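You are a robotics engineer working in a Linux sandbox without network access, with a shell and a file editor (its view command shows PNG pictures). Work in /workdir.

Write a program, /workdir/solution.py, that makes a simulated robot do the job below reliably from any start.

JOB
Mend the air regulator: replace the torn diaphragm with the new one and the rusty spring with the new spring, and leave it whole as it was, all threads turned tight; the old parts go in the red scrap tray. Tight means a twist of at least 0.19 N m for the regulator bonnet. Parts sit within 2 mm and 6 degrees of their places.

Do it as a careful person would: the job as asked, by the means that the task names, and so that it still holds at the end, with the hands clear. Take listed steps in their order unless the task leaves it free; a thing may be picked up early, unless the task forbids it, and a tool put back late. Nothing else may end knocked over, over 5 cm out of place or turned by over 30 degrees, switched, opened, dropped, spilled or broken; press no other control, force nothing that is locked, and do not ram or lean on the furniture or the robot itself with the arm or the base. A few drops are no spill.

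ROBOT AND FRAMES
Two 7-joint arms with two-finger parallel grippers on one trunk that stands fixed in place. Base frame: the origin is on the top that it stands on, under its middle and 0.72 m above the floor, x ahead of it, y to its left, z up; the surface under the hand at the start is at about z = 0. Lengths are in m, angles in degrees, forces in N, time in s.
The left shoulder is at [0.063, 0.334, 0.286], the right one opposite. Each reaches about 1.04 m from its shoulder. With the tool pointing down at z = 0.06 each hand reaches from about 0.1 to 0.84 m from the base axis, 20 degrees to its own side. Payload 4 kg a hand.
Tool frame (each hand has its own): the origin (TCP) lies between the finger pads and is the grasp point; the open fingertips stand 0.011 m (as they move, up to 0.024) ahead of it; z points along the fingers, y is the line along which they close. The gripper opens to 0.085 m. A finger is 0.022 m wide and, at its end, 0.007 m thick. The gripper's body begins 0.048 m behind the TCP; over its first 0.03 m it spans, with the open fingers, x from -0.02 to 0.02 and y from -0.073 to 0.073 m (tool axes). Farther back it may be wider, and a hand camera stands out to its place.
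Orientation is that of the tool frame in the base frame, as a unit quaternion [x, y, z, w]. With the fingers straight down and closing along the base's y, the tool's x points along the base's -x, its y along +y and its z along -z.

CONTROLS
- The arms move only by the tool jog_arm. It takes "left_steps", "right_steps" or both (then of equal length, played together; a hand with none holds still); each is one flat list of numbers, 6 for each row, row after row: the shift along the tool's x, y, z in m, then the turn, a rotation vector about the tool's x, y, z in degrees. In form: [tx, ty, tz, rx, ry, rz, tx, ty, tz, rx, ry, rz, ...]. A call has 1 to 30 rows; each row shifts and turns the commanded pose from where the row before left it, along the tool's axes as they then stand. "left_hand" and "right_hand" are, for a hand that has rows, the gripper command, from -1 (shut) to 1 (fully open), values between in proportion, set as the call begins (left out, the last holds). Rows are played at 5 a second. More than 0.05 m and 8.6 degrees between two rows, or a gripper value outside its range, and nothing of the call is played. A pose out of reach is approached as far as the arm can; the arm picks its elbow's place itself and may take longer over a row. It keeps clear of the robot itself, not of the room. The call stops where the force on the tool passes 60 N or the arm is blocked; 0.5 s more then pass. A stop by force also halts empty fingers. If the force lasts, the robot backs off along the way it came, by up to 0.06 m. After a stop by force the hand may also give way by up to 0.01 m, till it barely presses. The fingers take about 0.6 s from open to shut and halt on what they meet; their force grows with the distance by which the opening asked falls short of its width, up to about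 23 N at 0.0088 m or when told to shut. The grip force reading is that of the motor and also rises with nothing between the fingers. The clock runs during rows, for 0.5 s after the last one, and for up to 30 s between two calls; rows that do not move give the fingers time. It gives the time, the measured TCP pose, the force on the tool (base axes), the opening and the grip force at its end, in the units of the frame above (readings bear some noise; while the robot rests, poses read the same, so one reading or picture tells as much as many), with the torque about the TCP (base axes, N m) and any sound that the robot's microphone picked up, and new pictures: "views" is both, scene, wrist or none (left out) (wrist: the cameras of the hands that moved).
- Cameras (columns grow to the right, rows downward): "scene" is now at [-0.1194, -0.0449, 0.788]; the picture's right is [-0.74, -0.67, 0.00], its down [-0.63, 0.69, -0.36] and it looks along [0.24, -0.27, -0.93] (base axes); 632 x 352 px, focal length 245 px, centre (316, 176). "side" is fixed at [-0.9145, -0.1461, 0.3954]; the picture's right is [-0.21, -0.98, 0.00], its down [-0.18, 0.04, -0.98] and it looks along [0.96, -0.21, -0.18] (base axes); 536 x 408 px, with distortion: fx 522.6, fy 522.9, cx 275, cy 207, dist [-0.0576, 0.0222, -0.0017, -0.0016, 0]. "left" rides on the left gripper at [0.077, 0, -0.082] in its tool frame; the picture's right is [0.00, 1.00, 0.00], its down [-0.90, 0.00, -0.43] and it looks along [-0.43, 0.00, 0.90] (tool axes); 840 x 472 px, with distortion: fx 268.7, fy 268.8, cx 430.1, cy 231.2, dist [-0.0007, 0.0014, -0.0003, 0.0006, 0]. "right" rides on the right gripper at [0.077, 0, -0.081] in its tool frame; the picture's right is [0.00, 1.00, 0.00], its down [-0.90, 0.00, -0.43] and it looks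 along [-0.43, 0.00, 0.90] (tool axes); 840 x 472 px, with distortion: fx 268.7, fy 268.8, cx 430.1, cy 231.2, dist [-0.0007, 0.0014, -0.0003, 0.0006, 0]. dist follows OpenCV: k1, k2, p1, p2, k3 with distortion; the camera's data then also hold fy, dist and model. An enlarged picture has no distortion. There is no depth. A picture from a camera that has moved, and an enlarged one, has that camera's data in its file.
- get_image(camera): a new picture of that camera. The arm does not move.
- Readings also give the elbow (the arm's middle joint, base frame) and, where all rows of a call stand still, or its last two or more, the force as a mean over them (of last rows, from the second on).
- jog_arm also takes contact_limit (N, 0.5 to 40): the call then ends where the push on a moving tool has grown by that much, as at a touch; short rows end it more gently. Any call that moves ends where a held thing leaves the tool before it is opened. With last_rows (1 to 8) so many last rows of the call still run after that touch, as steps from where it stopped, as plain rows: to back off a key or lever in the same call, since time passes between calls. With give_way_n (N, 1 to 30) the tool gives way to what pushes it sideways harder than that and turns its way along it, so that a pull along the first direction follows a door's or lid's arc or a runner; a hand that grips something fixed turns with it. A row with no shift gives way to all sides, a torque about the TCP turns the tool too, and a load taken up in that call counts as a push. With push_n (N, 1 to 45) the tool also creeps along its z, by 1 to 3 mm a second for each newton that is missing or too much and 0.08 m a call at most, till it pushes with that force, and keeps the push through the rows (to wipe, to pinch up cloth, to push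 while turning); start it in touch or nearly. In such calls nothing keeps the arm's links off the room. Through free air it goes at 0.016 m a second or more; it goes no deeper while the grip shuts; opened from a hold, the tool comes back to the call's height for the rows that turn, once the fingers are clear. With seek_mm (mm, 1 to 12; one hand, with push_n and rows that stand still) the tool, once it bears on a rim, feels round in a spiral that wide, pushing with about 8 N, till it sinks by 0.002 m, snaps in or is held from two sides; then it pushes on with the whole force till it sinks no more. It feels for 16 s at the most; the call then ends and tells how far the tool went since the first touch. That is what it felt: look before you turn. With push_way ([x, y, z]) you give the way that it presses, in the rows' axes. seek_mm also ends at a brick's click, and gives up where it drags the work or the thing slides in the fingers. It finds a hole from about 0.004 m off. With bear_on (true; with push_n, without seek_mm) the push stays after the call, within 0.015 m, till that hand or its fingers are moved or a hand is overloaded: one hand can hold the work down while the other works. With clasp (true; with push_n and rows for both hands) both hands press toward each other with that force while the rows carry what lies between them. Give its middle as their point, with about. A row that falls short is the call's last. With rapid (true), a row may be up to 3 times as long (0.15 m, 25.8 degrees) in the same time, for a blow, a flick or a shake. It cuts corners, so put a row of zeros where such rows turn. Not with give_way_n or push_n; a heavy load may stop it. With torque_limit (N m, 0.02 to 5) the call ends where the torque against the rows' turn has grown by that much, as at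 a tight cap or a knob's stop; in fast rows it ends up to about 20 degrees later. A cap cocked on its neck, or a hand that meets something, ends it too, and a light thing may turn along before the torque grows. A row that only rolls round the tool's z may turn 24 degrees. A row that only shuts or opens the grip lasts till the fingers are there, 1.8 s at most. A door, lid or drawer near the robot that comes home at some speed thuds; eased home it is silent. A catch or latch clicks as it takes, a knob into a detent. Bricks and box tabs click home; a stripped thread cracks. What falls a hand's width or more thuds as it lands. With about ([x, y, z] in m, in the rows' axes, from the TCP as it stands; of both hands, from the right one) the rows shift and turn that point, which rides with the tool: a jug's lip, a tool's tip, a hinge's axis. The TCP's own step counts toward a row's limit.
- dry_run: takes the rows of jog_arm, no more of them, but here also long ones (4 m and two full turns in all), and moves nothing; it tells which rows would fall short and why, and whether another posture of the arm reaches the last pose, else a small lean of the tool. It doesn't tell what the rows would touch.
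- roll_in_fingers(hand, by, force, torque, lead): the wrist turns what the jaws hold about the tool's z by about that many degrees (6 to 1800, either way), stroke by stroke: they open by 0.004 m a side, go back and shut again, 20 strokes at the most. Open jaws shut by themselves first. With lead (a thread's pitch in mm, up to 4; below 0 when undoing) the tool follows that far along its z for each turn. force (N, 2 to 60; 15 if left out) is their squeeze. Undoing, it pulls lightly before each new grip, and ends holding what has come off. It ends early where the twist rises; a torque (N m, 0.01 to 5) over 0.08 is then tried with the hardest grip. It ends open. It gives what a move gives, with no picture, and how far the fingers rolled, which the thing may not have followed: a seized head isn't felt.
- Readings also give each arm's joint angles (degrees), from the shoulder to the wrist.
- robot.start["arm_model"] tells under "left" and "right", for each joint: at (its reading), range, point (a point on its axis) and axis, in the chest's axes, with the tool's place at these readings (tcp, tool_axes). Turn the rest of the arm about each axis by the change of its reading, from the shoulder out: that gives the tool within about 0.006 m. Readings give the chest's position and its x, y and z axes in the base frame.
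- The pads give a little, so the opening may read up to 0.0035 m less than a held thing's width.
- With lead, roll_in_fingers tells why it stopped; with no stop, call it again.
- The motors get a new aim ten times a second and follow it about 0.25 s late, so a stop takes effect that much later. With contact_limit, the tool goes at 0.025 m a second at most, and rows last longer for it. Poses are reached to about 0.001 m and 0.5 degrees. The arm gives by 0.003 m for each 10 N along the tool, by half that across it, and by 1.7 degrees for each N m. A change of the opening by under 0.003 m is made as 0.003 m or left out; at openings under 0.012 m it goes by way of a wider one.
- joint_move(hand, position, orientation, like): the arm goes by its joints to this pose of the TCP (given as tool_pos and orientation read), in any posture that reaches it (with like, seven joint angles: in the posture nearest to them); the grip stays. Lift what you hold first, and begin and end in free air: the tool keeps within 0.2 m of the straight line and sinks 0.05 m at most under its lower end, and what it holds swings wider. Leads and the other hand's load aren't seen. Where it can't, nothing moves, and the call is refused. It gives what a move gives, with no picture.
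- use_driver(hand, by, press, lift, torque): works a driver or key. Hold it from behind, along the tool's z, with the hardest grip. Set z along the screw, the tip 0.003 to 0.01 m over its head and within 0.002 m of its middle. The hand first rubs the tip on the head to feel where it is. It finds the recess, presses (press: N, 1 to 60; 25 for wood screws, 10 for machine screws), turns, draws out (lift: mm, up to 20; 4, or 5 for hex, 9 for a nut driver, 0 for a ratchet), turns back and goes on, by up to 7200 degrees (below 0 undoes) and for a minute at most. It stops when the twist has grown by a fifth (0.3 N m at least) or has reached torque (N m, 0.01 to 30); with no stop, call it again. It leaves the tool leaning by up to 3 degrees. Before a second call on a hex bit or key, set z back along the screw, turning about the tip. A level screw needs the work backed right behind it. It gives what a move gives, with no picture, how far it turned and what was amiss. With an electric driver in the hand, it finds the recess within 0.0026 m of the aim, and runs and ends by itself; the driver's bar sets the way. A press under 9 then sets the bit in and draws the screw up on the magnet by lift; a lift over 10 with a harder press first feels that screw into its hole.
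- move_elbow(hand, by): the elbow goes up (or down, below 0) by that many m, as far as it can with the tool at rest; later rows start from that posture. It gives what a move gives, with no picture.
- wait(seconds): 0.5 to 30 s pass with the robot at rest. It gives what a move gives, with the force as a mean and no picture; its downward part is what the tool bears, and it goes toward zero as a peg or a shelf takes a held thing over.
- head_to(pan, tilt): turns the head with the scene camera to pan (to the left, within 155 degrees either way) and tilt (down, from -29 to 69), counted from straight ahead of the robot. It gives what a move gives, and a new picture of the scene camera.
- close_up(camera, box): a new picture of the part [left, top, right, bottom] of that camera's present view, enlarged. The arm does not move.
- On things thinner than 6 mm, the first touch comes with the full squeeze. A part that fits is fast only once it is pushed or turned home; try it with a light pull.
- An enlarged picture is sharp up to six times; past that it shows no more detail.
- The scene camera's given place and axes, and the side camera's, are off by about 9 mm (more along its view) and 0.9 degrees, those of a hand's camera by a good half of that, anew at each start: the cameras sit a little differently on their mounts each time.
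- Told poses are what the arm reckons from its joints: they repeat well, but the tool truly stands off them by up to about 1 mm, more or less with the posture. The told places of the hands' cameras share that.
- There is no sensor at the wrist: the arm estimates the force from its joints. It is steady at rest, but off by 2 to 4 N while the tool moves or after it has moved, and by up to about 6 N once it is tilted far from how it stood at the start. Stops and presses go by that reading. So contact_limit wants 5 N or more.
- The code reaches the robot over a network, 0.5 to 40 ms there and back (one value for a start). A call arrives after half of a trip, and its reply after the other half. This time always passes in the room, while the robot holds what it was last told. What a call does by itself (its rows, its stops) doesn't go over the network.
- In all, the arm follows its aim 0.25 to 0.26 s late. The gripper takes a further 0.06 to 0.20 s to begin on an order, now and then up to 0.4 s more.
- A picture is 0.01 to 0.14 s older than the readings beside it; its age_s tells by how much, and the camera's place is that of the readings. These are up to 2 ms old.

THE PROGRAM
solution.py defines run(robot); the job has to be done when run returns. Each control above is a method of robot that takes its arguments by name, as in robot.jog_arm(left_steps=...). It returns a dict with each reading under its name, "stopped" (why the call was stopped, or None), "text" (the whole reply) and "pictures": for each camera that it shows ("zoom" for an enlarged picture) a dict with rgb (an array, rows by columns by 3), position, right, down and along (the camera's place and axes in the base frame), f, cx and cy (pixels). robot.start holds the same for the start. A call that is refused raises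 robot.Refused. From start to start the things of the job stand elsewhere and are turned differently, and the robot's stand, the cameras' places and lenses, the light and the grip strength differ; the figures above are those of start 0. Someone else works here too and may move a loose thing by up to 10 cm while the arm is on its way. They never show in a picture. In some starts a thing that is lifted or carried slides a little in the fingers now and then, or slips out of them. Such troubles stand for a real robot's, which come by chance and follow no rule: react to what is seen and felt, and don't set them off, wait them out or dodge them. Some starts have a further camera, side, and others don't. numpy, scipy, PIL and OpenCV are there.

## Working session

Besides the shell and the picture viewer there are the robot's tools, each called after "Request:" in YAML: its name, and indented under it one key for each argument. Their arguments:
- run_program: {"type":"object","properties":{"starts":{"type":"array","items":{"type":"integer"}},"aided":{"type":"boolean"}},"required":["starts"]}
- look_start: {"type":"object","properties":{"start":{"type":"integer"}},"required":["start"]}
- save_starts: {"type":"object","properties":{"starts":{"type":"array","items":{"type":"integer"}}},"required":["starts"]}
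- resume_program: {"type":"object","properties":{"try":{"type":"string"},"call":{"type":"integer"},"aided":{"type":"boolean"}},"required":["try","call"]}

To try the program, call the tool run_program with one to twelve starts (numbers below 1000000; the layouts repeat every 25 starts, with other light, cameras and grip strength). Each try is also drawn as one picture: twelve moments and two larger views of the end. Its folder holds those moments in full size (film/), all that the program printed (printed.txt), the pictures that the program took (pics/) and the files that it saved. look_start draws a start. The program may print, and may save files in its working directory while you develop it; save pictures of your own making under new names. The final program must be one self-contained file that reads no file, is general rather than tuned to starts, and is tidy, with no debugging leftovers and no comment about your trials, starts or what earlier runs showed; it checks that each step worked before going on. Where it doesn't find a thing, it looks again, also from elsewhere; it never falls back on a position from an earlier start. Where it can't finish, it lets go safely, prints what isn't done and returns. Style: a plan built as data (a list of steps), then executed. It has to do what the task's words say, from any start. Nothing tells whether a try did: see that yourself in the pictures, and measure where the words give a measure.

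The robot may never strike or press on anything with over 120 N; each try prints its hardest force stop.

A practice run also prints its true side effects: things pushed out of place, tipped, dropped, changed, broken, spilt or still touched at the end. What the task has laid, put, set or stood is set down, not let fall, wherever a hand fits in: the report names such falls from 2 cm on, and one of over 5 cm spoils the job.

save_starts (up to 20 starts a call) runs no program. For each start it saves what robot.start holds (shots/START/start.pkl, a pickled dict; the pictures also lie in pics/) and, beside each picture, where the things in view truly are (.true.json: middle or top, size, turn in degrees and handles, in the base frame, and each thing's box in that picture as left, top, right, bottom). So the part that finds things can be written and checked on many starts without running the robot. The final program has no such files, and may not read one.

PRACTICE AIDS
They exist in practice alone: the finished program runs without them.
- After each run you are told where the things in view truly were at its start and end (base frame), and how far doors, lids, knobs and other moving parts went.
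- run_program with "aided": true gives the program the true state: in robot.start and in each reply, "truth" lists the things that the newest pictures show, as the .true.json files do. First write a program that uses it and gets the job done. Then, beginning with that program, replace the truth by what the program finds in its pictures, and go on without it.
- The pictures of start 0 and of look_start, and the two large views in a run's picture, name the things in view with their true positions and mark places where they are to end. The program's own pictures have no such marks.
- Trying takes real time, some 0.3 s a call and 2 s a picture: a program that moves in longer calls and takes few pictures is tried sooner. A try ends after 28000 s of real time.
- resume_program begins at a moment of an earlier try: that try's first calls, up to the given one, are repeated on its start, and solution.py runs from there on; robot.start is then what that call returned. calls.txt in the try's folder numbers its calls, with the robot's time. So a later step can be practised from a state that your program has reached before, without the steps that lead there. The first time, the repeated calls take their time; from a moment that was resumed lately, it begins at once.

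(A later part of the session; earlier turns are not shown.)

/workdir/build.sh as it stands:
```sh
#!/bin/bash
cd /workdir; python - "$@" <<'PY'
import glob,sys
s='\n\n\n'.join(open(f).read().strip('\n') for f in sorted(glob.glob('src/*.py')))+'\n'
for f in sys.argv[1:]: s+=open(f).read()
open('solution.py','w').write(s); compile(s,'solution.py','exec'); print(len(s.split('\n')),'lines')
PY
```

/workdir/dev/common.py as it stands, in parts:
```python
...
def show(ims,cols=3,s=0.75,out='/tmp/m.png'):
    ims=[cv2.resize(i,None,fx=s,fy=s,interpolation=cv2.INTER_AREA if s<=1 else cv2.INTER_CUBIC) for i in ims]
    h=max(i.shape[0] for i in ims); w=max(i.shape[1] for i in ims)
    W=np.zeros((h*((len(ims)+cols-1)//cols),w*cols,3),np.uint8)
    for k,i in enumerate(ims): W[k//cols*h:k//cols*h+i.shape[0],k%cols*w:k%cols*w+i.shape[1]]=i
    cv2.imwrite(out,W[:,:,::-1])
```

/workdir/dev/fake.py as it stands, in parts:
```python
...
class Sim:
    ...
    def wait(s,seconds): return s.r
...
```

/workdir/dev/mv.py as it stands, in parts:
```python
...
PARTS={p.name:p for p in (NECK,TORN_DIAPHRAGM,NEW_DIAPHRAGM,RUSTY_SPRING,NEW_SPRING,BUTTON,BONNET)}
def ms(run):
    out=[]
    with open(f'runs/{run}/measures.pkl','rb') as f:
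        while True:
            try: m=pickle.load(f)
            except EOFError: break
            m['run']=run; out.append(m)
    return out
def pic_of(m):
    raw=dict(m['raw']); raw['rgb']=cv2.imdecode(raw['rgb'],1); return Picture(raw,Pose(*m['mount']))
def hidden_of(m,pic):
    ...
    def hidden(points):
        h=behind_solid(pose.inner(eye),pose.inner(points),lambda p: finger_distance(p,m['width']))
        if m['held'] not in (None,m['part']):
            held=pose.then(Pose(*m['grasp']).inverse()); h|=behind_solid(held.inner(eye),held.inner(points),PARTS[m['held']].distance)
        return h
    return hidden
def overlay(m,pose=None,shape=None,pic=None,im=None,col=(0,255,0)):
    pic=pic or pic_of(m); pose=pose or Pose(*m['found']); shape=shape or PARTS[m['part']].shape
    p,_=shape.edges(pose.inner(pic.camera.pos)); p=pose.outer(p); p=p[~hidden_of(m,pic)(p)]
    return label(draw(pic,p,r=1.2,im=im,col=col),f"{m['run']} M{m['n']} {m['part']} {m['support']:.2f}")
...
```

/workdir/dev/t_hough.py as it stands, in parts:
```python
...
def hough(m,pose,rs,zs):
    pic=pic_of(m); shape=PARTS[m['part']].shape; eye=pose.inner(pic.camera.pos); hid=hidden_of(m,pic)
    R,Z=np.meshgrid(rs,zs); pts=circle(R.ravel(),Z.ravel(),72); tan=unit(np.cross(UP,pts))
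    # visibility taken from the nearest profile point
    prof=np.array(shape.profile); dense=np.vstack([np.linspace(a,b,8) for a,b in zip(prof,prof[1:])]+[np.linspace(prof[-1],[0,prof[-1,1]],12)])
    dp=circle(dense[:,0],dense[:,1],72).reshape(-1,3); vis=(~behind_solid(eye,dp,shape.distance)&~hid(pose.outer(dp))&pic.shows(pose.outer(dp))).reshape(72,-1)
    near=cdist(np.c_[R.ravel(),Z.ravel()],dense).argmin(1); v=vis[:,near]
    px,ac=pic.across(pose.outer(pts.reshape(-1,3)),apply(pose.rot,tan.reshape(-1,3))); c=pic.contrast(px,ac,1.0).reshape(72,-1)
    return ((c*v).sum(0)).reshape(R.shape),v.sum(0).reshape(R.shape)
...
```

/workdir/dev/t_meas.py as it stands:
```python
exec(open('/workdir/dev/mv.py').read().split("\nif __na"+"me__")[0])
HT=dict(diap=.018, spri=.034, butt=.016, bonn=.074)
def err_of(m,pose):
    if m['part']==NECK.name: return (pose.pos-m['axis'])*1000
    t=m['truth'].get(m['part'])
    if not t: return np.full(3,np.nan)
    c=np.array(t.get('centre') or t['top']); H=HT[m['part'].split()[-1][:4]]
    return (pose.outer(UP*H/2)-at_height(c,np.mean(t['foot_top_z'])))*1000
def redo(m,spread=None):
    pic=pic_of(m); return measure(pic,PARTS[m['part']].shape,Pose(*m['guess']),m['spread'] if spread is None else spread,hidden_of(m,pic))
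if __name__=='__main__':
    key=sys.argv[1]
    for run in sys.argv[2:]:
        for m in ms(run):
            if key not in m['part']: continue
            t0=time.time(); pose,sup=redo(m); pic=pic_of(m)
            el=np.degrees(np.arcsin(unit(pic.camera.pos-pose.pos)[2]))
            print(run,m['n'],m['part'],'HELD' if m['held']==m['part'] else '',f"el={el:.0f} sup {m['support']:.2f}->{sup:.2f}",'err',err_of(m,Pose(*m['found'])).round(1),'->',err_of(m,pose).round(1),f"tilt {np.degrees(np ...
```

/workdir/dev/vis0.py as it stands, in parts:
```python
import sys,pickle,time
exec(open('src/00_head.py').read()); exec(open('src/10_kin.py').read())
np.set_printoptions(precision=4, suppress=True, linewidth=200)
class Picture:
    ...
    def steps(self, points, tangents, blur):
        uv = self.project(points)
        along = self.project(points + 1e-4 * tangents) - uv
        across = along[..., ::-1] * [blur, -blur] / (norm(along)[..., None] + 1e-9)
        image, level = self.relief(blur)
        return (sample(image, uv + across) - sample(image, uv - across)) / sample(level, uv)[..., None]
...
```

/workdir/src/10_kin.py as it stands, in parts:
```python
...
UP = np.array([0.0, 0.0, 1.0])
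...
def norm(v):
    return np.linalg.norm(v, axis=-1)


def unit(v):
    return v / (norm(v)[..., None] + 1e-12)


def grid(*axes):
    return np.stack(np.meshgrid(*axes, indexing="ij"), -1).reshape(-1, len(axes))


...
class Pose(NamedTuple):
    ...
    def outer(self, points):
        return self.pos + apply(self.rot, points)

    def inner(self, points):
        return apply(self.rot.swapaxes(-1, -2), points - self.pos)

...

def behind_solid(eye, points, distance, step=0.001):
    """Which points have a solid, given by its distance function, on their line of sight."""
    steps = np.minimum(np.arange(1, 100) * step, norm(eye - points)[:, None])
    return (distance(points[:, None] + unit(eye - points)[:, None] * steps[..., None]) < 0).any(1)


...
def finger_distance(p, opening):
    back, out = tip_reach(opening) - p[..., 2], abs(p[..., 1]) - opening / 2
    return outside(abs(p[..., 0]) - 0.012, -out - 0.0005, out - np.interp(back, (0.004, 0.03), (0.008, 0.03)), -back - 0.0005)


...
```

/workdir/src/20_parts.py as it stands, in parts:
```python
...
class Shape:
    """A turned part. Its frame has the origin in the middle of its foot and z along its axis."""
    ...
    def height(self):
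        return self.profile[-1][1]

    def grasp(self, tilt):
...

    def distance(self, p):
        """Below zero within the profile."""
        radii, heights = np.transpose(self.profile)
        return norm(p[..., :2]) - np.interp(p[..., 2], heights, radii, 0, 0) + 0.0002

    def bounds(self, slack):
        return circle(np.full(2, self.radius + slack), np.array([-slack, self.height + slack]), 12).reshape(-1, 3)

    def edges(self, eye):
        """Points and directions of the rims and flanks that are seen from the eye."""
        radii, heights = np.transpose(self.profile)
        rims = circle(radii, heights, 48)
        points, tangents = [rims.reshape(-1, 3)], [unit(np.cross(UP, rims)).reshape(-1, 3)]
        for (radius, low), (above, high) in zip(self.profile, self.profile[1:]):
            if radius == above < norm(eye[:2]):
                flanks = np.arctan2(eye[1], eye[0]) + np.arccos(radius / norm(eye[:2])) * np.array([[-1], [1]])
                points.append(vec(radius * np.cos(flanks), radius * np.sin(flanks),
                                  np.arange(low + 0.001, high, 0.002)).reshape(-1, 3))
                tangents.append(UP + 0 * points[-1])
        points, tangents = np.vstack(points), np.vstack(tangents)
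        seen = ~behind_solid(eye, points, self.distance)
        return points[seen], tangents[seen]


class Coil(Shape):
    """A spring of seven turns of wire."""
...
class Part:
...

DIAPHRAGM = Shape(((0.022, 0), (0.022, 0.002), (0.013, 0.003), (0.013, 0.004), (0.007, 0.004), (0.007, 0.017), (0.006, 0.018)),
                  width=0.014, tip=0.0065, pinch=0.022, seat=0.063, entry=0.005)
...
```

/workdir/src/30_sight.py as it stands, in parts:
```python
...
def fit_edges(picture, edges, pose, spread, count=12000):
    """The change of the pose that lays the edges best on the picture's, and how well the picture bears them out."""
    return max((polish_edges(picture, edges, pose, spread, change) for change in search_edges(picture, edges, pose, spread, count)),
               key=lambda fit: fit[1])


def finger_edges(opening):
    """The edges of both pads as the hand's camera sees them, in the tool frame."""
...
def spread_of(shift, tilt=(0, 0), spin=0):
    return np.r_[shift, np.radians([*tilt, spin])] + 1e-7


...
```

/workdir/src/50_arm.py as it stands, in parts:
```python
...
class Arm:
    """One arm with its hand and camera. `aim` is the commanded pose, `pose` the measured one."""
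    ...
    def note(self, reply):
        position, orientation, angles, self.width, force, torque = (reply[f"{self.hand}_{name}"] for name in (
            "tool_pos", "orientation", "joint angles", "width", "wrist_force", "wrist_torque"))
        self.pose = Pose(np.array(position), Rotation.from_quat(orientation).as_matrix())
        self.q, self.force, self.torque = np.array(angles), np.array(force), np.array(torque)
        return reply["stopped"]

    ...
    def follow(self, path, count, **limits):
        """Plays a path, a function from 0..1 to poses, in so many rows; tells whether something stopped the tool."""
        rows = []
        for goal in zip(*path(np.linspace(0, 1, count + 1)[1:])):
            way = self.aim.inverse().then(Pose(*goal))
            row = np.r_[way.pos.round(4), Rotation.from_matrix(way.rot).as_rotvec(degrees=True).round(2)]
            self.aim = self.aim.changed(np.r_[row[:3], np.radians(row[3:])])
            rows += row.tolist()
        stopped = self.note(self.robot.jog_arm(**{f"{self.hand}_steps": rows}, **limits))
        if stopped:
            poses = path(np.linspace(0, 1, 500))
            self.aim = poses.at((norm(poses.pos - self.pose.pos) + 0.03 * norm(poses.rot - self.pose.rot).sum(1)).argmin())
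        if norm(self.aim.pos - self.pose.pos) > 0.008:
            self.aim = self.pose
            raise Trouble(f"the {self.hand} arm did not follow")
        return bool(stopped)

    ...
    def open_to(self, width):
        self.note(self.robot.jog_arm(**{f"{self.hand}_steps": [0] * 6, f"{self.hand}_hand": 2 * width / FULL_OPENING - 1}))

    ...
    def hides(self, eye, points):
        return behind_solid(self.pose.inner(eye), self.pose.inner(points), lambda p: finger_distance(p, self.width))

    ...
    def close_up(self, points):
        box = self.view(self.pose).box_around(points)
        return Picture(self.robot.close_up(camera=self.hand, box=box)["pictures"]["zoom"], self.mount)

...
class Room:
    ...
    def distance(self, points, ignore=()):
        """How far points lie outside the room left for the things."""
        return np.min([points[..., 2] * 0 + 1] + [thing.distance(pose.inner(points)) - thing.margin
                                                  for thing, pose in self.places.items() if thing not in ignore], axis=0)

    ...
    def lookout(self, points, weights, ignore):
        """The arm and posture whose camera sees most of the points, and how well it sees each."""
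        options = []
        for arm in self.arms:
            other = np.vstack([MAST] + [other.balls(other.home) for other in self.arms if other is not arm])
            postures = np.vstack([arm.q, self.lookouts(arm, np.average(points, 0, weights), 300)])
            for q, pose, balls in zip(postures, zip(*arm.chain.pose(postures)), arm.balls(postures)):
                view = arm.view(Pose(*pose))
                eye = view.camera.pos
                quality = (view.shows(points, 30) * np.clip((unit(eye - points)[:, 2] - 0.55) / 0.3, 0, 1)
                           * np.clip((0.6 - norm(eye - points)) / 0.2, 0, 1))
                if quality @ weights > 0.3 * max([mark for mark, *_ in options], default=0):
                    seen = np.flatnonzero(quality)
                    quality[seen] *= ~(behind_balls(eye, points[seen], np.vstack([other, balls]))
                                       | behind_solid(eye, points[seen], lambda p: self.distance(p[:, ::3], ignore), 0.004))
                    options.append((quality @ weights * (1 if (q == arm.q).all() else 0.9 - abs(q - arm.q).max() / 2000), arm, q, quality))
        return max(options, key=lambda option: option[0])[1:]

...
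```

```bash
cd /workdir && python - <<'EOF'
s=open('src/20_parts.py').read()
s=s.replace("        return self.profile[-1][1]\n","        return max(z for _, z in self.profile)\n")
a=s.index("    def distance(self, p):\n        \"\"\"Below zero"); b=s.index("    def bounds")
s=s[:a]+'''    def encloses(self, p):
        radius, z = norm(p[..., :2]) + 0.0002, p[..., 2]
        return sum(((low <= z) != (high <= z)) & (radius < first + (z - low) * (second - first) / (high - low))
                   for (first, low), (second, high) in zip(self.profile, self.profile[1:]) if low != high) % 2 == 1

'''+s[b:]
s=s.replace("np.arange(low + 0.001, high, 0.002)).reshape(-1, 3))","np.arange(min(low, high) + 0.001, max(low, high), 0.002)).reshape(-1, 3))")
s=s.replace("seen = ~behind_solid(eye, points, self.distance)","seen = ~behind_solid(eye, points, self.encloses)")
a=s.index("DIAPHRAGM = Shape(")
s=s[:a]+'''def millimetres(*corners):
    return tuple((radius / 1000, height / 1000) for radius, height in corners)


DIAPHRAGM = Shape(millimetres((22, 0), (22, 2), (17.5, 3), (13, 2), (13, 4), (7, 4), (7, 16.5), (5.5, 18)),
                  width=0.014, tip=0.0065, pinch=0.022, seat=0.063, entry=0.006)
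SPRING = Coil(millimetres((11, 1), (11, 34)), width=0.0216, tip=0.014, pinch=0.03, seat=0.067, entry=0.015)

NECK = Part("regulator's neck", Shape(millimetres((25.3, 0), (25.3, 11.2), (24.5, 12), (23, 12), (23, 7), (4, 7), (4, 3)),
                                      0, 0, 0, seat=0.056, entry=0))
TORN_DIAPHRAGM = Part("torn diaphragm", DIAPHRAGM)
NEW_DIAPHRAGM = Part("new diaphragm", DIAPHRAGM)
RUSTY_SPRING = Part("rusty spring", SPRING)
NEW_SPRING = Part("new spring", SPRING)
BUTTON = Part("spring button", Shape(millimetres((7.2, 0), (7.2, 6), (11, 6), (11, 14.5), (9, 16), (2.5, 16)),
                                     width=0.0221, tip=0.007, pinch=0.018, seat=0.095, entry=0.007))
BONNET = Part("regulator bonnet", Shape(millimetres((28.7, 0), (28.7, 14), (17.3, 27.5), (17.3, 58), (16, 60), (7, 60), (7, 65), (4, 65),
                                                    (4, 73), (3, 74)),
                                        width=0.0343, tip=0.033, pinch=0.05, seat=0.057, entry=0.012, hover=0.068))
'''
open('src/20_parts.py','w').write(s)
s=open('src/10_kin.py').read()
s=s.replace('''def behind_solid(eye, points, distance, step=0.001):
    """Which points have a solid, given by its distance function, on their line of sight."""''','''def behind_solid(eye, points, encloses, step=0.001):
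    """Which points have a solid, given by a test for its inside, on their line of sight."""''')
s=s.replace("return (distance(points[:, None] + unit(eye - points)[:, None] * steps[..., None]) < 0).any(1)","return encloses(points[:, None] + unit(eye - points)[:, None] * steps[..., None]).any(1)")
open('src/10_kin.py','w').write(s)
s=open('src/50_arm.py').read()
s=s.replace("lambda p: finger_distance(p, self.width))","lambda p: finger_distance(p, self.width) < 0)")
s=s.replace("lambda p: self.distance(p[:, ::3], ignore), 0.004))","lambda p: self.distance(p[:, ::3], ignore) < 0, 0.004))")
s=s.replace('''        if stopped:
            poses = path''','''        if stopped and "contact_limit" not in limits:
            self.aim = self.pose
        elif stopped:
            poses = path''')
open('src/50_arm.py','w').write(s)
s=open('dev/mv.py').read()
s=s.replace("finger_distance(p,m['width']))","finger_distance(p,m['width'])<0)").replace("PARTS[m['held']].distance)","PARTS[m['held']].shape.encloses)")
s=s.replace("        return h\n","""        for name,pl in m.get('places',{}).items():
            if name in PARTS and name!=m['part']: pl=Pose(*pl); h|=behind_solid(pl.inner(eye),pl.inner(points),PARTS[name].shape.encloses)
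        return h
""")
open('dev/mv.py','w').write(s)
s=open('dev/t_hough.py').read(); s=s.replace("shape.distance","shape.encloses"); open('dev/t_hough.py','w').write(s)
EOF
R="019_start0 019_start3 019_start9 019_start17"; for k in neck diaphragm bonnet button; do python dev/t_meas.py $k $R | sed 's/019_start//; s/err \[[^]]*\] ->//'; done
python - <<'EOF'
exec(open('/workdir/dev/t_meas.py').read().split("\nif __na"+"me__")[0])
M0=ms('019_start0'); M3=ms('019_start3'); M17=ms('019_start17')
show([overlay(m,redo(m)[0]) for m in (M0[20],M0[7],M3[28],M17[11],M0[10],M3[27])],2,1)
EOF
```

```text
0 20 regulator's neck  el=38 sup 0.18->0.33  [ 0.1  1.5 -0.5] tilt 0.0 0.4s
0 22 regulator's neck  el=38 sup 0.18->0.32  [ 0.3  1.5 -0.7] tilt 0.0 0.3s
0 24 regulator's neck  el=35 sup 0.18->0.33  [ 0.5  1.5 -0.5] tilt 0.0 0.3s
3 18 regulator's neck  el=52 sup 0.24->0.33  [ 0.   0.  -0.4] tilt 0.0 0.3s
3 22 regulator's neck  el=66 sup 0.17->0.16  [-1.5  1.6 -0.9] tilt 0.0 0.2s
3 26 regulator's neck  el=68 sup 0.51->0.32  [-0.1 -0.1 -1. ] tilt 0.0 0.3s
3 30 regulator's neck  el=69 sup 0.20->0.47  [-0.3 -0.2 -0.8] tilt 0.0 0.2s
17 21 regulator's neck  el=47 sup 0.30->0.31  [ 1.4 -0.7 -0.9] tilt 0.0 0.3s
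17 23 regulator's neck  el=46 sup 0.20->0.32  [ 1.4 -0.4 -0.9] tilt 0.0 0.3s
17 25 regulator's neck  el=45 sup 0.22->0.33  [ 1.4 -0.5 -1.1] tilt 0.0 0.3s
0 3 new diaphragm  el=79 sup 0.12->0.09  [ 29.4 239.2  -0. ] tilt 0.0 0.3s
0 4 new diaphragm  el=52 sup 0.42->0.46  [0.7 1.2 0. ] tilt 0.0 0.2s
0 15 torn diaphragm  el=43 sup 0.30->0.41  [0.3 1.2 0.1] tilt 0.0 0.2s
0 16 torn diaphragm HELD el=27 sup 0.37->0.44  [-0.6  1.2 -0.3] tilt 0.2 0.2s
0 17 torn diaphragm  el=43 sup 0.38->0.47  [-0.5  2.   0. ] tilt 0.0 0.2s
0 18 new diaphragm  el=36 sup 0.40->0.52  [ 1.4  1.6 -0.1] tilt 0.0 0.3s
0 19 new diaphragm HELD el=17 sup 0.29->0.43  [0.2 2.2 0.2] tilt 0.2 0.2s
0 21 new diaphragm HELD el=18 sup 0.36->0.44  [-0.2  1.3 -0.1] tilt 5.2 0.3s
0 23 new diaphragm HELD el=13 sup 0.42->0.49  [-0.1  2.  -0.2] tilt 3.5 0.3s
3 1 new diaphragm  el=75 sup 0.44->0.44  [-1.  -0.4  0. ] tilt 0.0 0.3s
3 13 torn diaphragm  el=57 sup 0.32->0.37  [0.9 0.1 0.3] tilt 0.0 0.3s
3 14 torn diaphragm HELD el=46 sup 0.30->0.41  [1.2 0.3 0.9] tilt 0.9 0.3s
3 15 torn diaphragm  el=57 sup 0.40->0.46  [0.7 0.7 0.4] tilt 0.0 0.3s
3 16 new diaphragm  el=51 sup 0.36->0.45  [0.7 0.1 0.3] tilt 0.0 0.3s
3 17 new diaphragm HELD el=37 sup 0.34->0.48  [0.5 0.1 0.4] tilt 0.2 0.2s
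3 19 new diaphragm  el=50 sup 0.33->0.39  [0.8 0.2 0.5] tilt 0.3 0.3s
9 1 new diaphragm  el=68 sup 0.06->0.04  [-150.7 -148.6   -0. ] tilt 0.0 0.3s
9 2 new diaphragm  el=72 sup 0.16->0.16  [-187.1   39.7   -0. ] tilt 0.0 0.3s
9 3 new diaphragm  el=78 sup 0.40->0.45  [-0.6  2.4 -0. ] tilt 0.0 0.3s
17 2 new diaphragm  el=57 sup 0.13->0.16  [-159.9  -58.2   -0. ] tilt 0.0 0.3s
17 3 new diaphragm  el=61 sup 0.43->0.46  [ 0.7 -0.6  0. ] tilt 0.0 0.3s
17 16 torn diaphragm  el=45 sup 0.32->0.39  [ 2.3  0.  -0.1] tilt 0.0 0.3s
17 17 torn diaphragm HELD el=29 sup 0.35->0.43  [ 2.  -1.5 -0.6] tilt 0.5 0.2s
17 18 torn diaphragm  el=44 sup 0.37->0.48  [ 2.2 -1.1 -0.2] tilt 0.0 0.3s
17 19 new diaphragm  el=45 sup 0.39->0.48  [ 2.   0.1 -0.2] tilt 0.0 0.3s
17 20 new diaphragm HELD el=29 sup 0.22->0.33  [ 1.8  0.3 -0.6] tilt 0.4 0.2s
17 22 new diaphragm HELD el=28 sup 0.30->0.41  [ 2.   0.6 -0.3] tilt 1.8 0.3s
17 24 new diaphragm HELD el=28 sup 0.38->0.47  [ 2.9  0.2 -0.2] tilt 3.6 0.3s
0 0 regulator bonnet  el=67 sup 0.20->0.41  [1.1 1.7 0. ] tilt 0.0 0.4s
0 1 regulator bonnet  el=67 sup 0.17->0.41  [1.1 1.8 0.1] tilt 0.0 0.3s
0 2 regulator bonnet  el=67 sup 0.33->0.41  [1.1 1.8 0.1] tilt 0.0 0.3s
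0 6 regulator bonnet  el=58 sup 0.38->0.44  [-1.2  0.6  1.1] tilt 0.0 0.3s
0 7 regulator bonnet HELD el=46 sup 0.32->0.42  [-1.6  0.2  1.2] tilt 0.3 0.3s
0 8 regulator bonnet  el=58 sup 0.32->0.40  [-2.  -0.2  1. ] tilt 0.0 0.3s
3 0 regulator bonnet  el=75 sup 0.35->0.41  [ 0.3 -0.1  0.3] tilt 0.0 0.3s
3 4 regulator bonnet  el=69 sup 0.33->0.43  [ 0.5 -0.1  0.2] tilt 0.0 0.3s
3 5 regulator bonnet HELD el=60 sup 0.16->0.36  [ 0.6 -0.6  0.5] tilt 0.6 0.3s
3 6 regulator bonnet  el=69 sup 0.24->0.41  [ 0.3  0.3 -0.2] tilt 0.0 0.3s
3 28 regulator bonnet  el=69 sup 0.29->0.40  [0.8 0.3 0.8] tilt 0.0 0.3s
3 29 regulator bonnet HELD el=60 sup 0.24->0.36  [0.2 0.5 0.5] tilt 0.2 0.3s
9 0 regulator bonnet  el=68 sup 0.35->0.43  [0.9 1.4 0.2] tilt 0.0 0.3s
9 7 regulator bonnet  el=71 sup 0.38->0.46  [-1.5  0.7  0.1] tilt 0.0 0.3s
9 8 regulator bonnet HELD el=64 sup 0.27->0.39  [-1.   0.3  0.3] tilt 0.2 0.3s
9 9 regulator bonnet HELD el=65 sup 0.20->0.36  [-0.2  0.7 -0.1] tilt 0.9 0.3s
9 10 regulator bonnet HELD el=65 sup 0.24->0.34  [-0.4  1.  -0.2] tilt 0.7 0.3s
17 0 regulator bonnet  el=72 sup 0.19->0.42  [ 0.4 -0.7  0.1] tilt 0.0 0.3s
17 1 regulator bonnet  el=72 sup 0.22->0.42  [ 0.4 -0.6  0.1] tilt 0.0 0.2s
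17 5 regulator bonnet  el=70 sup 0.18->0.41  [0.9 0.8 0.4] tilt 0.0 0.2s
17 6 regulator bonnet  el=70 sup 0.18->0.40  [0.7 0.8 0.3] tilt 0.0 0.3s
17 7 regulator bonnet  el=70 sup 0.22->0.40  [0.7 0.8 0.4] tilt 0.0 0.3s
17 8 regulator bonnet HELD el=63 sup 0.27->0.34  [1.  0.8 0.3] tilt 0.6 0.3s
17 9 regulator bonnet  el=70 sup 0.28->0.40  [ 1.3  0.6 -0. ] tilt 0.0 0.3s
0 9 spring button  el=57 sup 0.36->0.33  [-2.4 -0.6  0.9] tilt 0.0 0.3s
0 10 spring button HELD el=46 sup 0.33->0.41  [-0.9  0.2  1.4] tilt 0.4 0.2s
0 11 spring button  el=57 sup 0.43->0.41  [-2.2  0.6  0.8] tilt 0.0 0.2s
3 7 spring button  el=64 sup 0.38->0.32  [ 0.9 -0.3  0.4] tilt 0.0 0.2s
3 8 spring button HELD el=54 sup 0.36->0.36  [ 0.9 -0.5  1.2] tilt 0.7 0.2s
3 9 spring button  el=63 sup 0.41->0.34  [ 0.1 -0.7  0.5] tilt 0.0 0.2s
3 24 spring button  el=64 sup 0.42->0.37  [ 0.6 -0.3  1.3] tilt 0.0 0.2s
3 25 spring button HELD el=54 sup 0.10->0.39  [ 0.7 -0.3  1.1] tilt 0.2 0.2s
3 27 spring button  el=64 sup 0.36->0.30  [1.  0.2 1.2] tilt 0.3 0.2s
17 10 spring button  el=51 sup 0.37->0.32  [1.2 0.4 0.3] tilt 0.0 0.3s
17 11 spring button HELD el=38 sup 0.08->0.13  [0.8 0.2 0.1] tilt 0.6 0.2s
17 12 spring button  el=51 sup 0.41->0.38  [ 2.5 -0.   0.3] tilt 0.0 0.3s
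```

View /tmp/m.png

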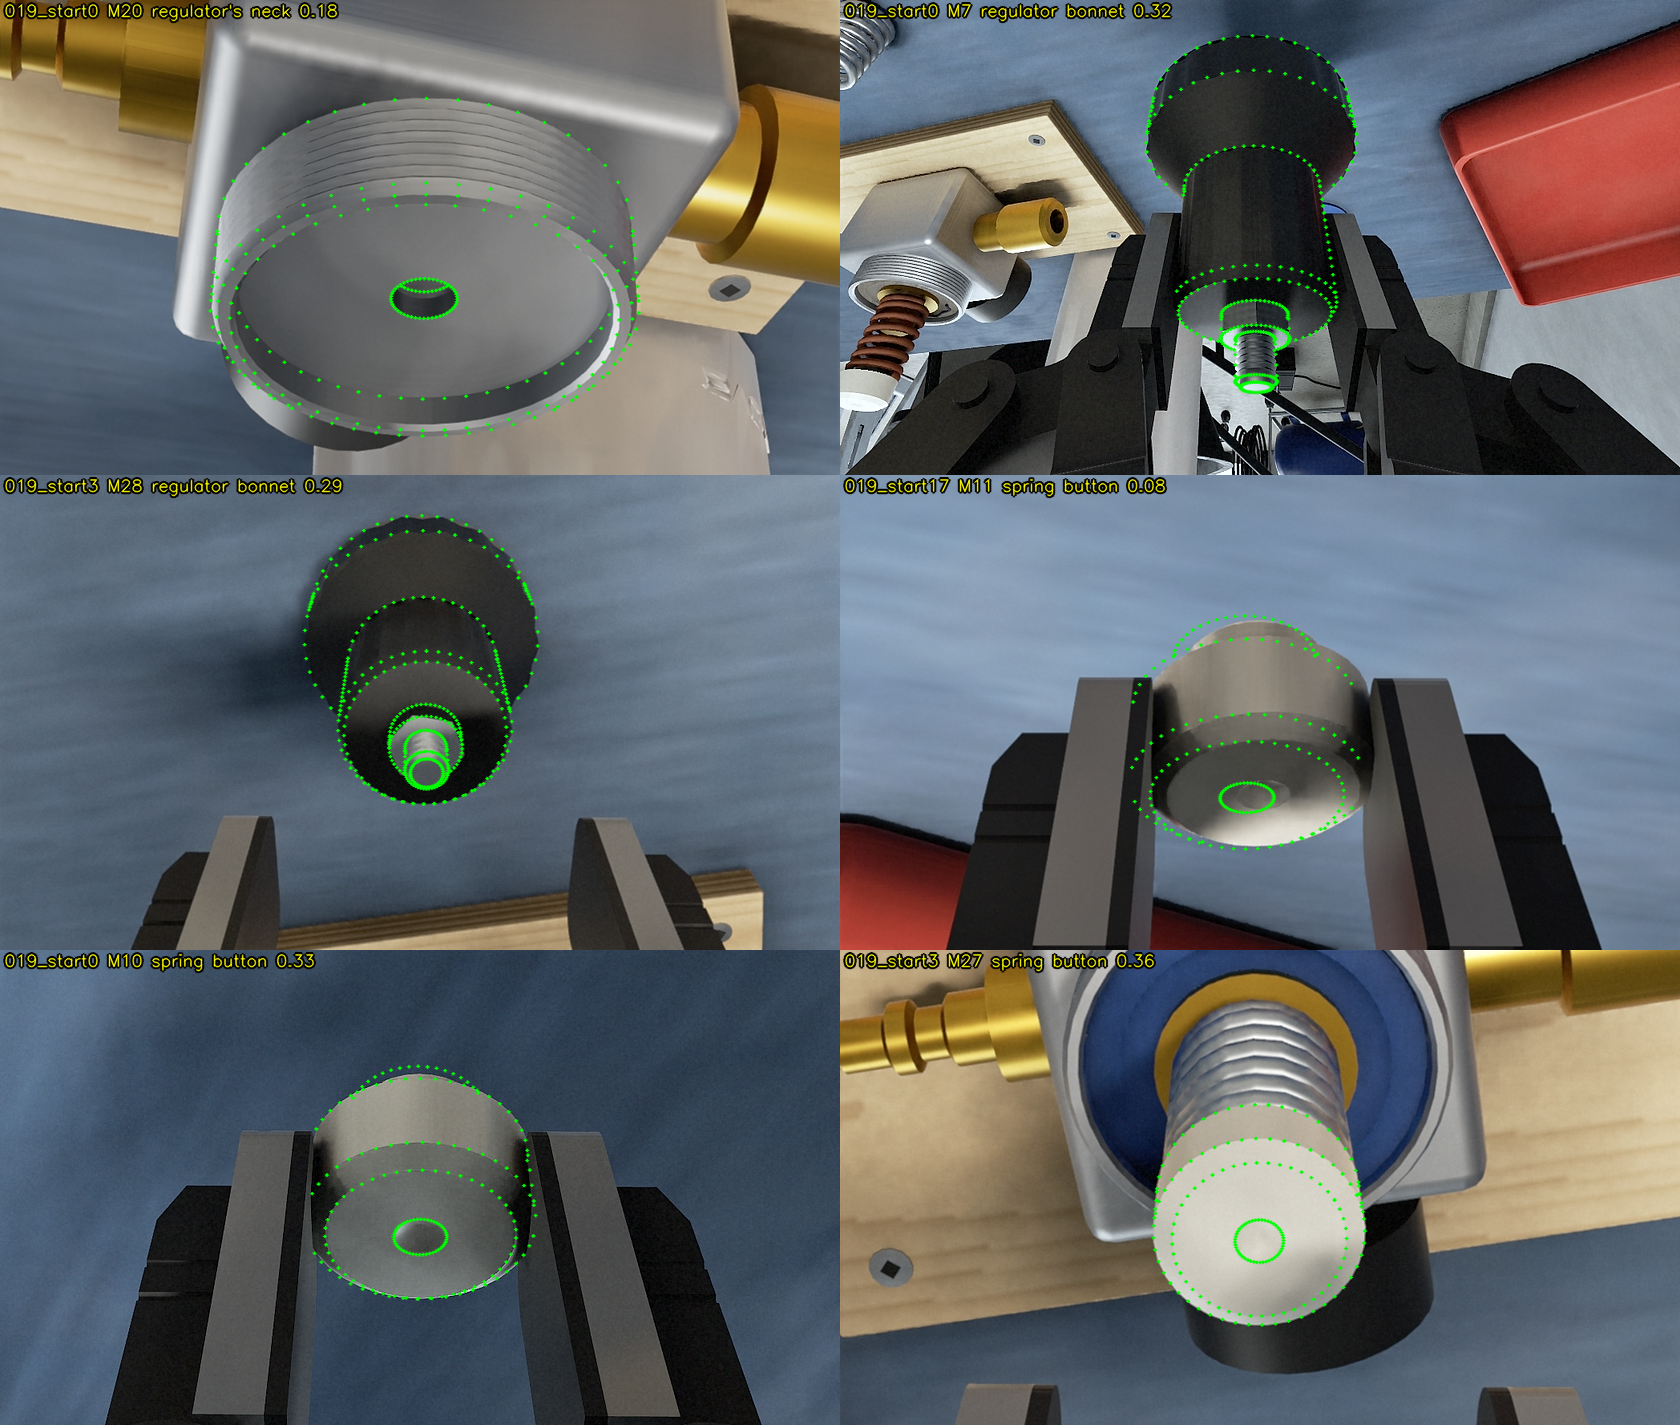

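```bash
cd /workdir && python - <<'EOF'
exec(open('/workdir/dev/t_meas.py').read().split("\nif __na"+"me__")[0])
for run in ('019_start0','019_start3','019_start9','019_start17'):
  for m in ms(run):
    if m['held']==m['part']:
        tool=Pose(*m['pose']); g=Pose(*m['guess']); sh=PARTS[m['part']].shape
        pose,sup=redo(m,spread_of([.0015,.001,.002],(1,2)))
        pic=pic_of(m); e=finger_edges(m['width']); ch,s2=fit_edges(pic,e,tool,spread_of([.001,.001,.001],(.1,.1),.1))
        print(run,m['n'],m['part'],'guess',(tool.inner(g.outer(UP*sh.height*.7))*1000).round(1),'found',(tool.inner(pose.outer(UP*sh.height*.7))*1000).round(1),f'{sup:.2f}','axis',np.degrees(g.rot.T@pose.rot[:,2])[:2].round(1),'fingers',(ch[:3]*1000).round(1),f'{s2:.2f}')
EOF
grep -n -B8 -A2 "M11 " runs/019_start17/printed.txt | cut -c1-220
```

```text
019_start0 7 regulator bonnet guess [-0.1  0.   7.4] found [ 0.5 -0.5  7.2] 0.43 axis [0.3 0.5] fingers [-1.7 -0.5  0.1] 0.59
019_start0 10 spring button guess [ 1.1  0.  21.1] found [ 1.3 -0.2 20.9] 0.41 axis [0.1 0.8] fingers [-1.8  0.3  0.2] 0.35
019_start0 13 rusty spring guess [ 3.  -0.  16.8] found [ 4.3 -0.4 14.2] 0.38 axis [-1.3 -0.4] fingers [-2.5 -0.5  1.3] 0.38
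019_start0 16 torn diaphragm guess [ 5.2 -0.1 20.7] found [ 5.2 -1.2 20.4] 0.49 axis [0.2 0.3] fingers [-0.8 -1.2  2.7] 0.26
019_start0 19 new diaphragm guess [ 6.4 -0.  20.4] found [ 6.1 -0.9 19.9] 0.46 axis [0.1 0. ] fingers [-0.4 -0.7  1.7] 0.26
019_start0 21 new diaphragm guess [ 5.2 -0.6 21.4] found [ 6.  -1.  20.6] 0.45 axis [-5.   0.6] fingers [-0.2 -0.9  2.2] 0.27
019_start0 23 new diaphragm guess [ 5.5 -0.9 21.2] found [ 5.6 -0.9 20. ] 0.49 axis [-3.4  0.5] fingers [-0.4 -0.7  1.4] 0.25
019_start3 5 regulator bonnet guess [-0.1  0.   4.1] found [ 1.  -1.2  4. ] 0.38 axis [-0.5  0.5] fingers [ 1.  -1.1  0.5] 0.54
019_start3 8 spring button guess [-0.1 -0.  19.9] found [-0.4 -1.1 19.1] 0.40 axis [-0.1  0.7] fingers [-1.1 -1.   1.9] 0.35
019_start3 11 rusty spring guess [ 1.3  0.  15.7] found [ 1.9  0.  15.5] 0.39 axis [-1.2  0.1] fingers [0.3 0.1 1.6] 0.41
019_start3 14 torn diaphragm guess [ 1.8 -0.  19.9] found [ 2.1  0.6 18.8] 0.42 axis [ 0.9 -0.2] fingers [-0.2  0.7  1.7] 0.39
019_start3 17 new diaphragm guess [ 3.3  0.  20.5] found [ 3.3 -0.1 19.7] 0.47 axis [ 0.1 -0.1] fingers [-0.8  0.1  2. ] 0.33
019_start3 21 new spring guess [ 0.1  0.  13.6] found [ 0.4  0.4 14.3] 0.35 axis [-1.3 -0. ] fingers [-0.2  0.4  2.2] 0.42
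019_start3 25 spring button guess [ 0.1 -0.  19.3] found [ 0.4 -0.5 19.6] 0.40 axis [-0.  -0.1] fingers [-1.3 -0.3  3.1] 0.29
019_start3 29 regulator bonnet guess [0.2 0.  4.2] found [-0.1  0.3  4.4] 0.36 axis [-0.2  0.2] fingers [0.7 0.3 1. ] 0.49
019_start9 8 regulator bonnet guess [-0.  -0.   4.3] found [ 1.2 -0.   4.3] 0.39 axis [0.3 0.1] fingers [-2.1 -0.   1.1] 0.52
019_start9 9 regulator bonnet guess [2.5 0.2 0.8] found [1.7 0.4 4.4] 0.36 axis [-0.7  0.1] fingers [-1.7  0.4  1.5] 0.49
019_start9 10 regulator bonnet guess [ 3.7 -0.3 -0.8] found [2.1 0.5 4.5] 0.35 axis [-0.3  0.1] fingers [-1.9  0.4  1.6] 0.46
019_start17 8 regulator bonnet guess [-0.2 -0.   4.2] found [ 1.6 -0.   3.5] 0.34 axis [-0.3  0.1] fingers [-0.3 -0.   0.6] 0.53
019_start17 11 spring button guess [ 2.1 -0.  22.3] found [ 2.3  1.8 22.2] 0.34 axis [ 0.3 -1.2] fingers [-1.2  2.1  2.3] 0.30
019_start17 14 rusty spring guess [ 3.3  0.  16.7] found [ 4.8  1.3 15.7] 0.38 axis [-1.5 -0.9] fingers [0.1 1.7 2.1] 0.37
019_start17 17 torn diaphragm guess [ 5.   0.  20.8] found [ 5.4  1.4 20.6] 0.51 axis [ 0.4 -0.8] fingers [0.8 1.4 1.3] 0.28
019_start17 20 new diaphragm guess [ 4.7  0.  20.4] found [ 4.7  1.9 20.1] 0.47 axis [ 0.1 -0.1] fingers [-0.5  2.3  2. ] 0.26
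019_start17 22 new diaphragm guess [ 5.1  0.6 19.9] found [ 4.9  1.7 20. ] 0.49 axis [1.9 0.8] fingers [1.2 2.4 0.4] 0.33
019_start17 24 new diaphragm guess [ 5.4  1.3 19.4] found [ 5.   1.5 19.7] 0.48 axis [3.8 0.9] fingers [0.9 2.2 0.7] 0.33
116-  #108 200.2 joint r n1 {} p=[ 0.0258 -0.1327  0.1782] yaw=70.1 tilt=20.1 F=[-1.0, 0.2, -0.2] T=[-0.14, -0.2, 0.0] w=0.032 g=0.1 q=[87.1, 11.4, -2.8, 125.5, -6.7, 62.3, -15.9]
117-  M10 spring button sup=0.37 ok pos=[ 0.0262 -0.1375  0.0954] tilt=0.0 moved=[2.2 0.3 0.4] err=[1.2 0.5 0.4] truth=[0.025, -0.138, 0.103] z[0.095, 0.111] yaw-47.0 tilt0 @200 cpu=0.1
118-  #110 201.1 jog_a r n1 {} p=[ 0.0283 -0.1318  0.1686] yaw=69.9 tilt=20.1 F=[-2.2, 0.4, 0.9] T=[0.03, -0.52, 0.03] w=0.032 g=0.0
119-  #111 203.4 jog_a r n9 {'contact_limit': 10} p=[ 0.0277 -0.132   0.1281] yaw=69.9 tilt=20.1 F=[-1.5, 0.7, 0.3] T=[-0.35, -0.39, 0.02] w=0.032 g=0.2
120-  #112 204.5 jog_a r n1 {'right_hand': -1.0} p=[ 0.0277 -0.132   0.1283] yaw=69.9 tilt=20.1 F=[-1.6, 0.6, 0.9] T=[-0.34, -0.34, 0.03] w=0.022 g=31.1
121-  #113 207.2 jog_a r n11 {} p=[ 0.0283 -0.1323  0.1788] yaw=69.9 tilt=20.1 F=[-1.4, 0.1, -3.6] T=[-0.23, -0.06, 0.01] w=0.022 g=30.3
122-  #114 210.2 joint r n1 {} p=[ 0.2722 -0.2288  0.187 ] yaw=69.1 tilt=34.1 F=[-2.2, 0.9, -0.3] T=[-0.22, -0.38, 0.06] w=0.022 g=31.2 q=[43.1, 23.1, -0.8, 113.7, 14.7, 75.1, 17.4]
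123-  #115 211.9 joint r n1 {} p=[ 0.3873 -0.2128  0.0822] yaw=60.1 tilt=20.0 F=[-1.7, 0.9, -0.3] T=[-0.38, -0.37, -0.02] w=0.022 g=31.2 q=[28.5, 36.0, -0.2, 107.6, 12.9, 54.4, 22.1]
124:  M11 spring button HELD sup=0.08 NO pos=[ 0.3844 -0.2182  0.0506] tilt=1.6 moved=[-0.1 -0.5  1.3] err=[ 0.3 -0.4  1.1] truth=[0.384, -0.218, 0.057] z[0.049, 0.066] yaw-57.0 tilt2 @212 cpu=0.1
125-  #117 212.8 jog_a r n1 {} p=[ 0.3867 -0.2128  0.0729] yaw=60.0 tilt=20.1 F=[-0.9, 0.2, -0.1] T=[-0.24, -0.16, 0.08] w=0.022 g=30.4
126-  #118 214.7 jog_a r n7 {'contact_limit': 10} p=[ 0.3868 -0.2128  0.0387] yaw=60.0 tilt=20.1 F=[-1.5, 0.6, 1.0] T=[-0.21, -0.25, 0.12] w=0.022 g=30.5
```

```bash
cd /workdir && cat > dev/e11.py <<'EOF'


np.set_printoptions(precision=1, suppress=True, linewidth=220)
def run(robot):
    for hand in ('left','right'):
        arm=Arm(robot,hand)
        for w in (0.085,0.05,0.03,0.0,0.03,0.05,0.085,0.07,0.05):
            arm.open_to(w); arm.note(robot.wait(seconds=0.5))
            edges, spread = finger_edges(arm.width), spread_of([0.005, 0.005, 0.007], (0.35, 0.35), 0.35)
            picture = arm.close_up(arm.pose.outer(grid((-0.02, 0.025), (-0.025-w/2, 0.025+w/2), (-0.03, 0.035))))
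            change, support = fit_edges(picture, edges, arm.pose, spread, 30000)
            print(hand[0],w,arm.width,change[:3]*1000,np.degrees(change[3:]).round(2),round(support,2))
EOF
./build.sh dev/e11.py
```

```text
1323 lines
```

Request:
run_program:
  starts: [17,0,3]
  aided: true

```text
start 17: the program ran to its end; ended at 44 s after 54 calls; force stops 0; side effects: none; picture: runs/020_start17/film.png
truly, at the start (base frame, m): new diaphragm middle [0.163, -0.209, 0.009], turned -40.0 degrees; new spring middle [0.003, -0.259, 0.017], turned 97.0 degrees; regulator bonnet middle [0.025, -0.138, 0.094], turned -45.0 degrees; scrap top [0.225, -0.369, 0.004], turned -60.0 degrees; regulator leaflet middle [0.221, 0.061, 0.133], turned -33.0 degrees; red scrap tray middle [0.225, -0.369, 0.015], turned -60.0 degrees
truly, at the end (base frame, m): new diaphragm middle [0.163, -0.209, 0.009], turned -40.0 degrees; new spring middle [0.003, -0.259, 0.017], turned 97.0 degrees; regulator bonnet middle [0.025, -0.138, 0.094], turned -45.0 degrees; scrap top [0.225, -0.369, 0.004], turned -60.0 degrees; regulator leaflet middle [0.221, 0.061, 0.133], turned -33.0 degrees; red scrap tray middle [0.225, -0.369, 0.015], turned -60.0 degrees
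l 0.085 0.0853 [ 5.4 -2.5 -0.7] [-0.1  0.5  0.1] 0.68
l 0.05 0.0504 [ 5.2 -2.4 -0.8] [0.  0.3 0.2] 0.66
l 0.03 0.0302 [ 5.5 -2.3 -1.1] [0.  0.3 0.2] 0.64
l 0.0 0.0 [ 5.3 -1.6 -0.9] [0.2 0.4 0.5] 0.46
l 0.03 0.0299 [ 5.4 -2.5 -0.9] [0.  0.3 0.2] 0.65
l 0.05 0.05 [ 5.2 -2.5 -0.7] [-0.   0.4  0.2] 0.65
l 0.085 0.085 [ 5.3 -2.5 -0.6] [-0.1  0.5  0.1] 0.68
l 0.07 0.0698 [ 5.4 -2.5 -0.9] [-0.   0.2  0.2] 0.67
l 0.05 0.05 [ 5.1 -2.5 -0.7] [0.  0.4 0.2] 0.65
r 0.085 0.0853 [-3.6  2.7  4.9] [ 0.2 -0.3  0.2] 0.67
r 0.05 0.0504 [-3.7  2.7  4.8] [ 0.2 -0.2  0.3] 0.67
r 0.03 0.0302 [-3.4  2.7  4.7] [ 0.2 -0.1  0.3] 0.65
r 0.0 0.0 [-3.9  2.3  5. ] [-0.3 -0.  -0.3] 0.41
r 0.03 0.0299 [-3.4  2.7  4.6] [ 0.3 -0.1  0.3] 0.65
r 0.05 0.05 [-3.7  2.7  4.9] [ 0.2 -0.1  0.2] 0.67
r 0.085 0.085 [-3.6  2.7  4.9] [ 0.2 -0.1  0.2] 0.67
r 0.07 0.0698 [-3.4  2.7  4.6] [ 0.2 -0.3  0.2] 0.67
r 0.05 0.05 [-3.6  2.7  4.9] [ 0.2 -0.1  0.2] 0.67

start 0: the program ran to its end; ended at 45 s after 54 calls; force stops 0; side effects: none; picture: runs/020_start0/film.png
truly, at the start (base frame, m): new diaphragm middle [0.167, -0.399, 0.009], turned -72.0 degrees; new spring middle [0.194, -0.158, 0.017], turned 166.0 degrees; regulator bonnet middle [0.095, -0.209, 0.094], turned -45.0 degrees; scrap top [0.287, -0.499, 0.004], turned -28.0 degrees; regulator leaflet middle [0.347, -0.06, 0.133], turned -30.0 degrees; red scrap tray middle [0.287, -0.499, 0.015], turned -28.0 degrees
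truly, at the end (base frame, m): new diaphragm middle [0.167, -0.399, 0.009], turned -72.0 degrees; new spring middle [0.194, -0.158, 0.017], turned 166.0 degrees; regulator bonnet middle [0.095, -0.209, 0.094], turned -45.0 degrees; scrap top [0.287, -0.499, 0.004], turned -28.0 degrees; regulator leaflet middle [0.347, -0.06, 0.133], turned -30.0 degrees; red scrap tray middle [0.287, -0.499, 0.015], turned -28.0 degrees
l 0.085 0.0853 [-0.9  5.2 -4.5] [-0.4  0.1 -0. ] 0.7
l 0.05 0.0504 [-1.   5.1 -4.5] [-0.4  0.1 -0.1] 0.7
l 0.03 0.0304 [-1.   5.2 -4.6] [-0.4  0.  -0.1] 0.7
l 0.0 0.0 [-0.9  4.5 -4.7] [-0.8  0.1 -0.5] 0.43
l 0.03 0.03 [-0.9  5.2 -4.7] [-0.4  0.1 -0.1] 0.7
l 0.05 0.05 [-0.9  5.2 -4.6] [-0.5  0.1 -0.1] 0.7
l 0.085 0.0848 [-0.7  5.2 -4.7] [-0.4  0.1 -0.1] 0.71
l 0.07 0.0699 [-0.7  5.2 -4.7] [-0.4  0.  -0.1] 0.7
l 0.05 0.05 [-0.8  5.2 -4.5] [-0.4  0.1 -0.1] 0.7
r 0.085 0.0853 [-4.4  2.1 -2.5] [-0.8  0.2  0.2] 0.67
r 0.05 0.05 [-4.1  2.1 -2.9] [-0.7  0.1  0.3] 0.67
r 0.03 0.03 [-4.1  2.1 -2.9] [-0.7  0.1  0.2] 0.65
r 0.0 0.0 [-4.5  1.3 -2.6] [-0.4  0.1  0. ] 0.47
r 0.03 0.03 [-4.4  2.1 -2.6] [-0.7  0.1  0.2] 0.65
r 0.05 0.05 [-4.4  2.1 -2.6] [-0.7  0.2  0.2] 0.67
r 0.085 0.0848 [-4.2  2.1 -2.7] [-0.8  0.1  0.2] 0.67
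r 0.07 0.0699 [-4.3  2.1 -2.7] [-0.8  0.1  0.2] 0.67
r 0.05 0.05 [-4.4  2.  -2.6] [-0.7  0.2  0.2] 0.67

start 3: the program ran to its end; ended at 45 s after 54 calls; force stops 0; side effects: none; picture: runs/020_start3/film.png
truly, at the start (base frame, m): new diaphragm middle [0.094, 0.07, 0.009], turned 48.0 degrees; new spring middle [0.207, 0.083, 0.017], turned -87.0 degrees; regulator bonnet middle [0.12, 0.185, 0.094], turned -90.0 degrees; scrap top [0.177, -0.088, 0.004], turned -93.0 degrees; regulator leaflet middle [0.482, 0.164, 0.133], turned -85.0 degrees; red scrap tray middle [0.177, -0.088, 0.015], turned -93.0 degrees
truly, at the end (base frame, m): new diaphragm middle [0.094, 0.07, 0.009], turned 48.0 degrees; new spring middle [0.207, 0.083, 0.017], turned -87.0 degrees; regulator bonnet middle [0.12, 0.185, 0.094], turned -90.0 degrees; scrap top [0.177, -0.088, 0.004], turned -93.0 degrees; regulator leaflet middle [0.482, 0.164, 0.133], turned -85.0 degrees; red scrap tray middle [0.177, -0.088, 0.015], turned -93.0 degrees
l 0.085 0.0851 [-0.9  5.4  0.7] [-0.   0.2 -0. ] 0.72
l 0.05 0.0504 [-1.2  5.4  0.9] [-0.1  0.2  0. ] 0.71
l 0.03 0.0305 [-1.3  5.4  1. ] [-0.1  0.2  0.1] 0.69
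l 0.0 0.0 [-1.2  4.8  0.8] [-0.5  0.2 -0.4] 0.42
l 0.03 0.03 [-1.2  5.3  0.8] [-0.1  0.2 -0.1] 0.7
l 0.05 0.0501 [-1.3  5.3  1. ] [-0.1  0.1 -0.1] 0.71
l 0.085 0.0848 [-0.9  5.3  0.7] [-0.1  0.4 -0. ] 0.72
l 0.07 0.07 [-1.1  5.3  0.8] [-0.1  0.2 -0.1] 0.69
l 0.05 0.0501 [-1.2  5.4  0.9] [-0.1  0.1 -0.1] 0.71
r 0.085 0.0851 [-2.4  2.9  1.6] [-0.2  0.3  0.2] 0.66
r 0.05 0.0501 [-2.4  2.9  1.6] [-0.1  0.2  0.2] 0.68
r 0.03 0.03 [-2.1  2.9  1.4] [-0.1  0.2  0.2] 0.66
r 0.0 0.0 [-3.   2.5  2.1] [-0.5  0.2 -0.4] 0.49
r 0.03 0.03 [-2.5  2.9  1.8] [-0.1  0.2  0.2] 0.67
r 0.05 0.0501 [-2.5  2.9  1.8] [-0.1  0.2  0.2] 0.69
r 0.085 0.0848 [-2.3  3.   1.6] [-0.2  0.1  0.2] 0.66
r 0.07 0.07 [-2.4  2.9  1.6] [-0.1  0.2  0.1] 0.69
r 0.05 0.0501 [-2.7  2.9  1.8] [-0.1  0.2  0.3] 0.68
```

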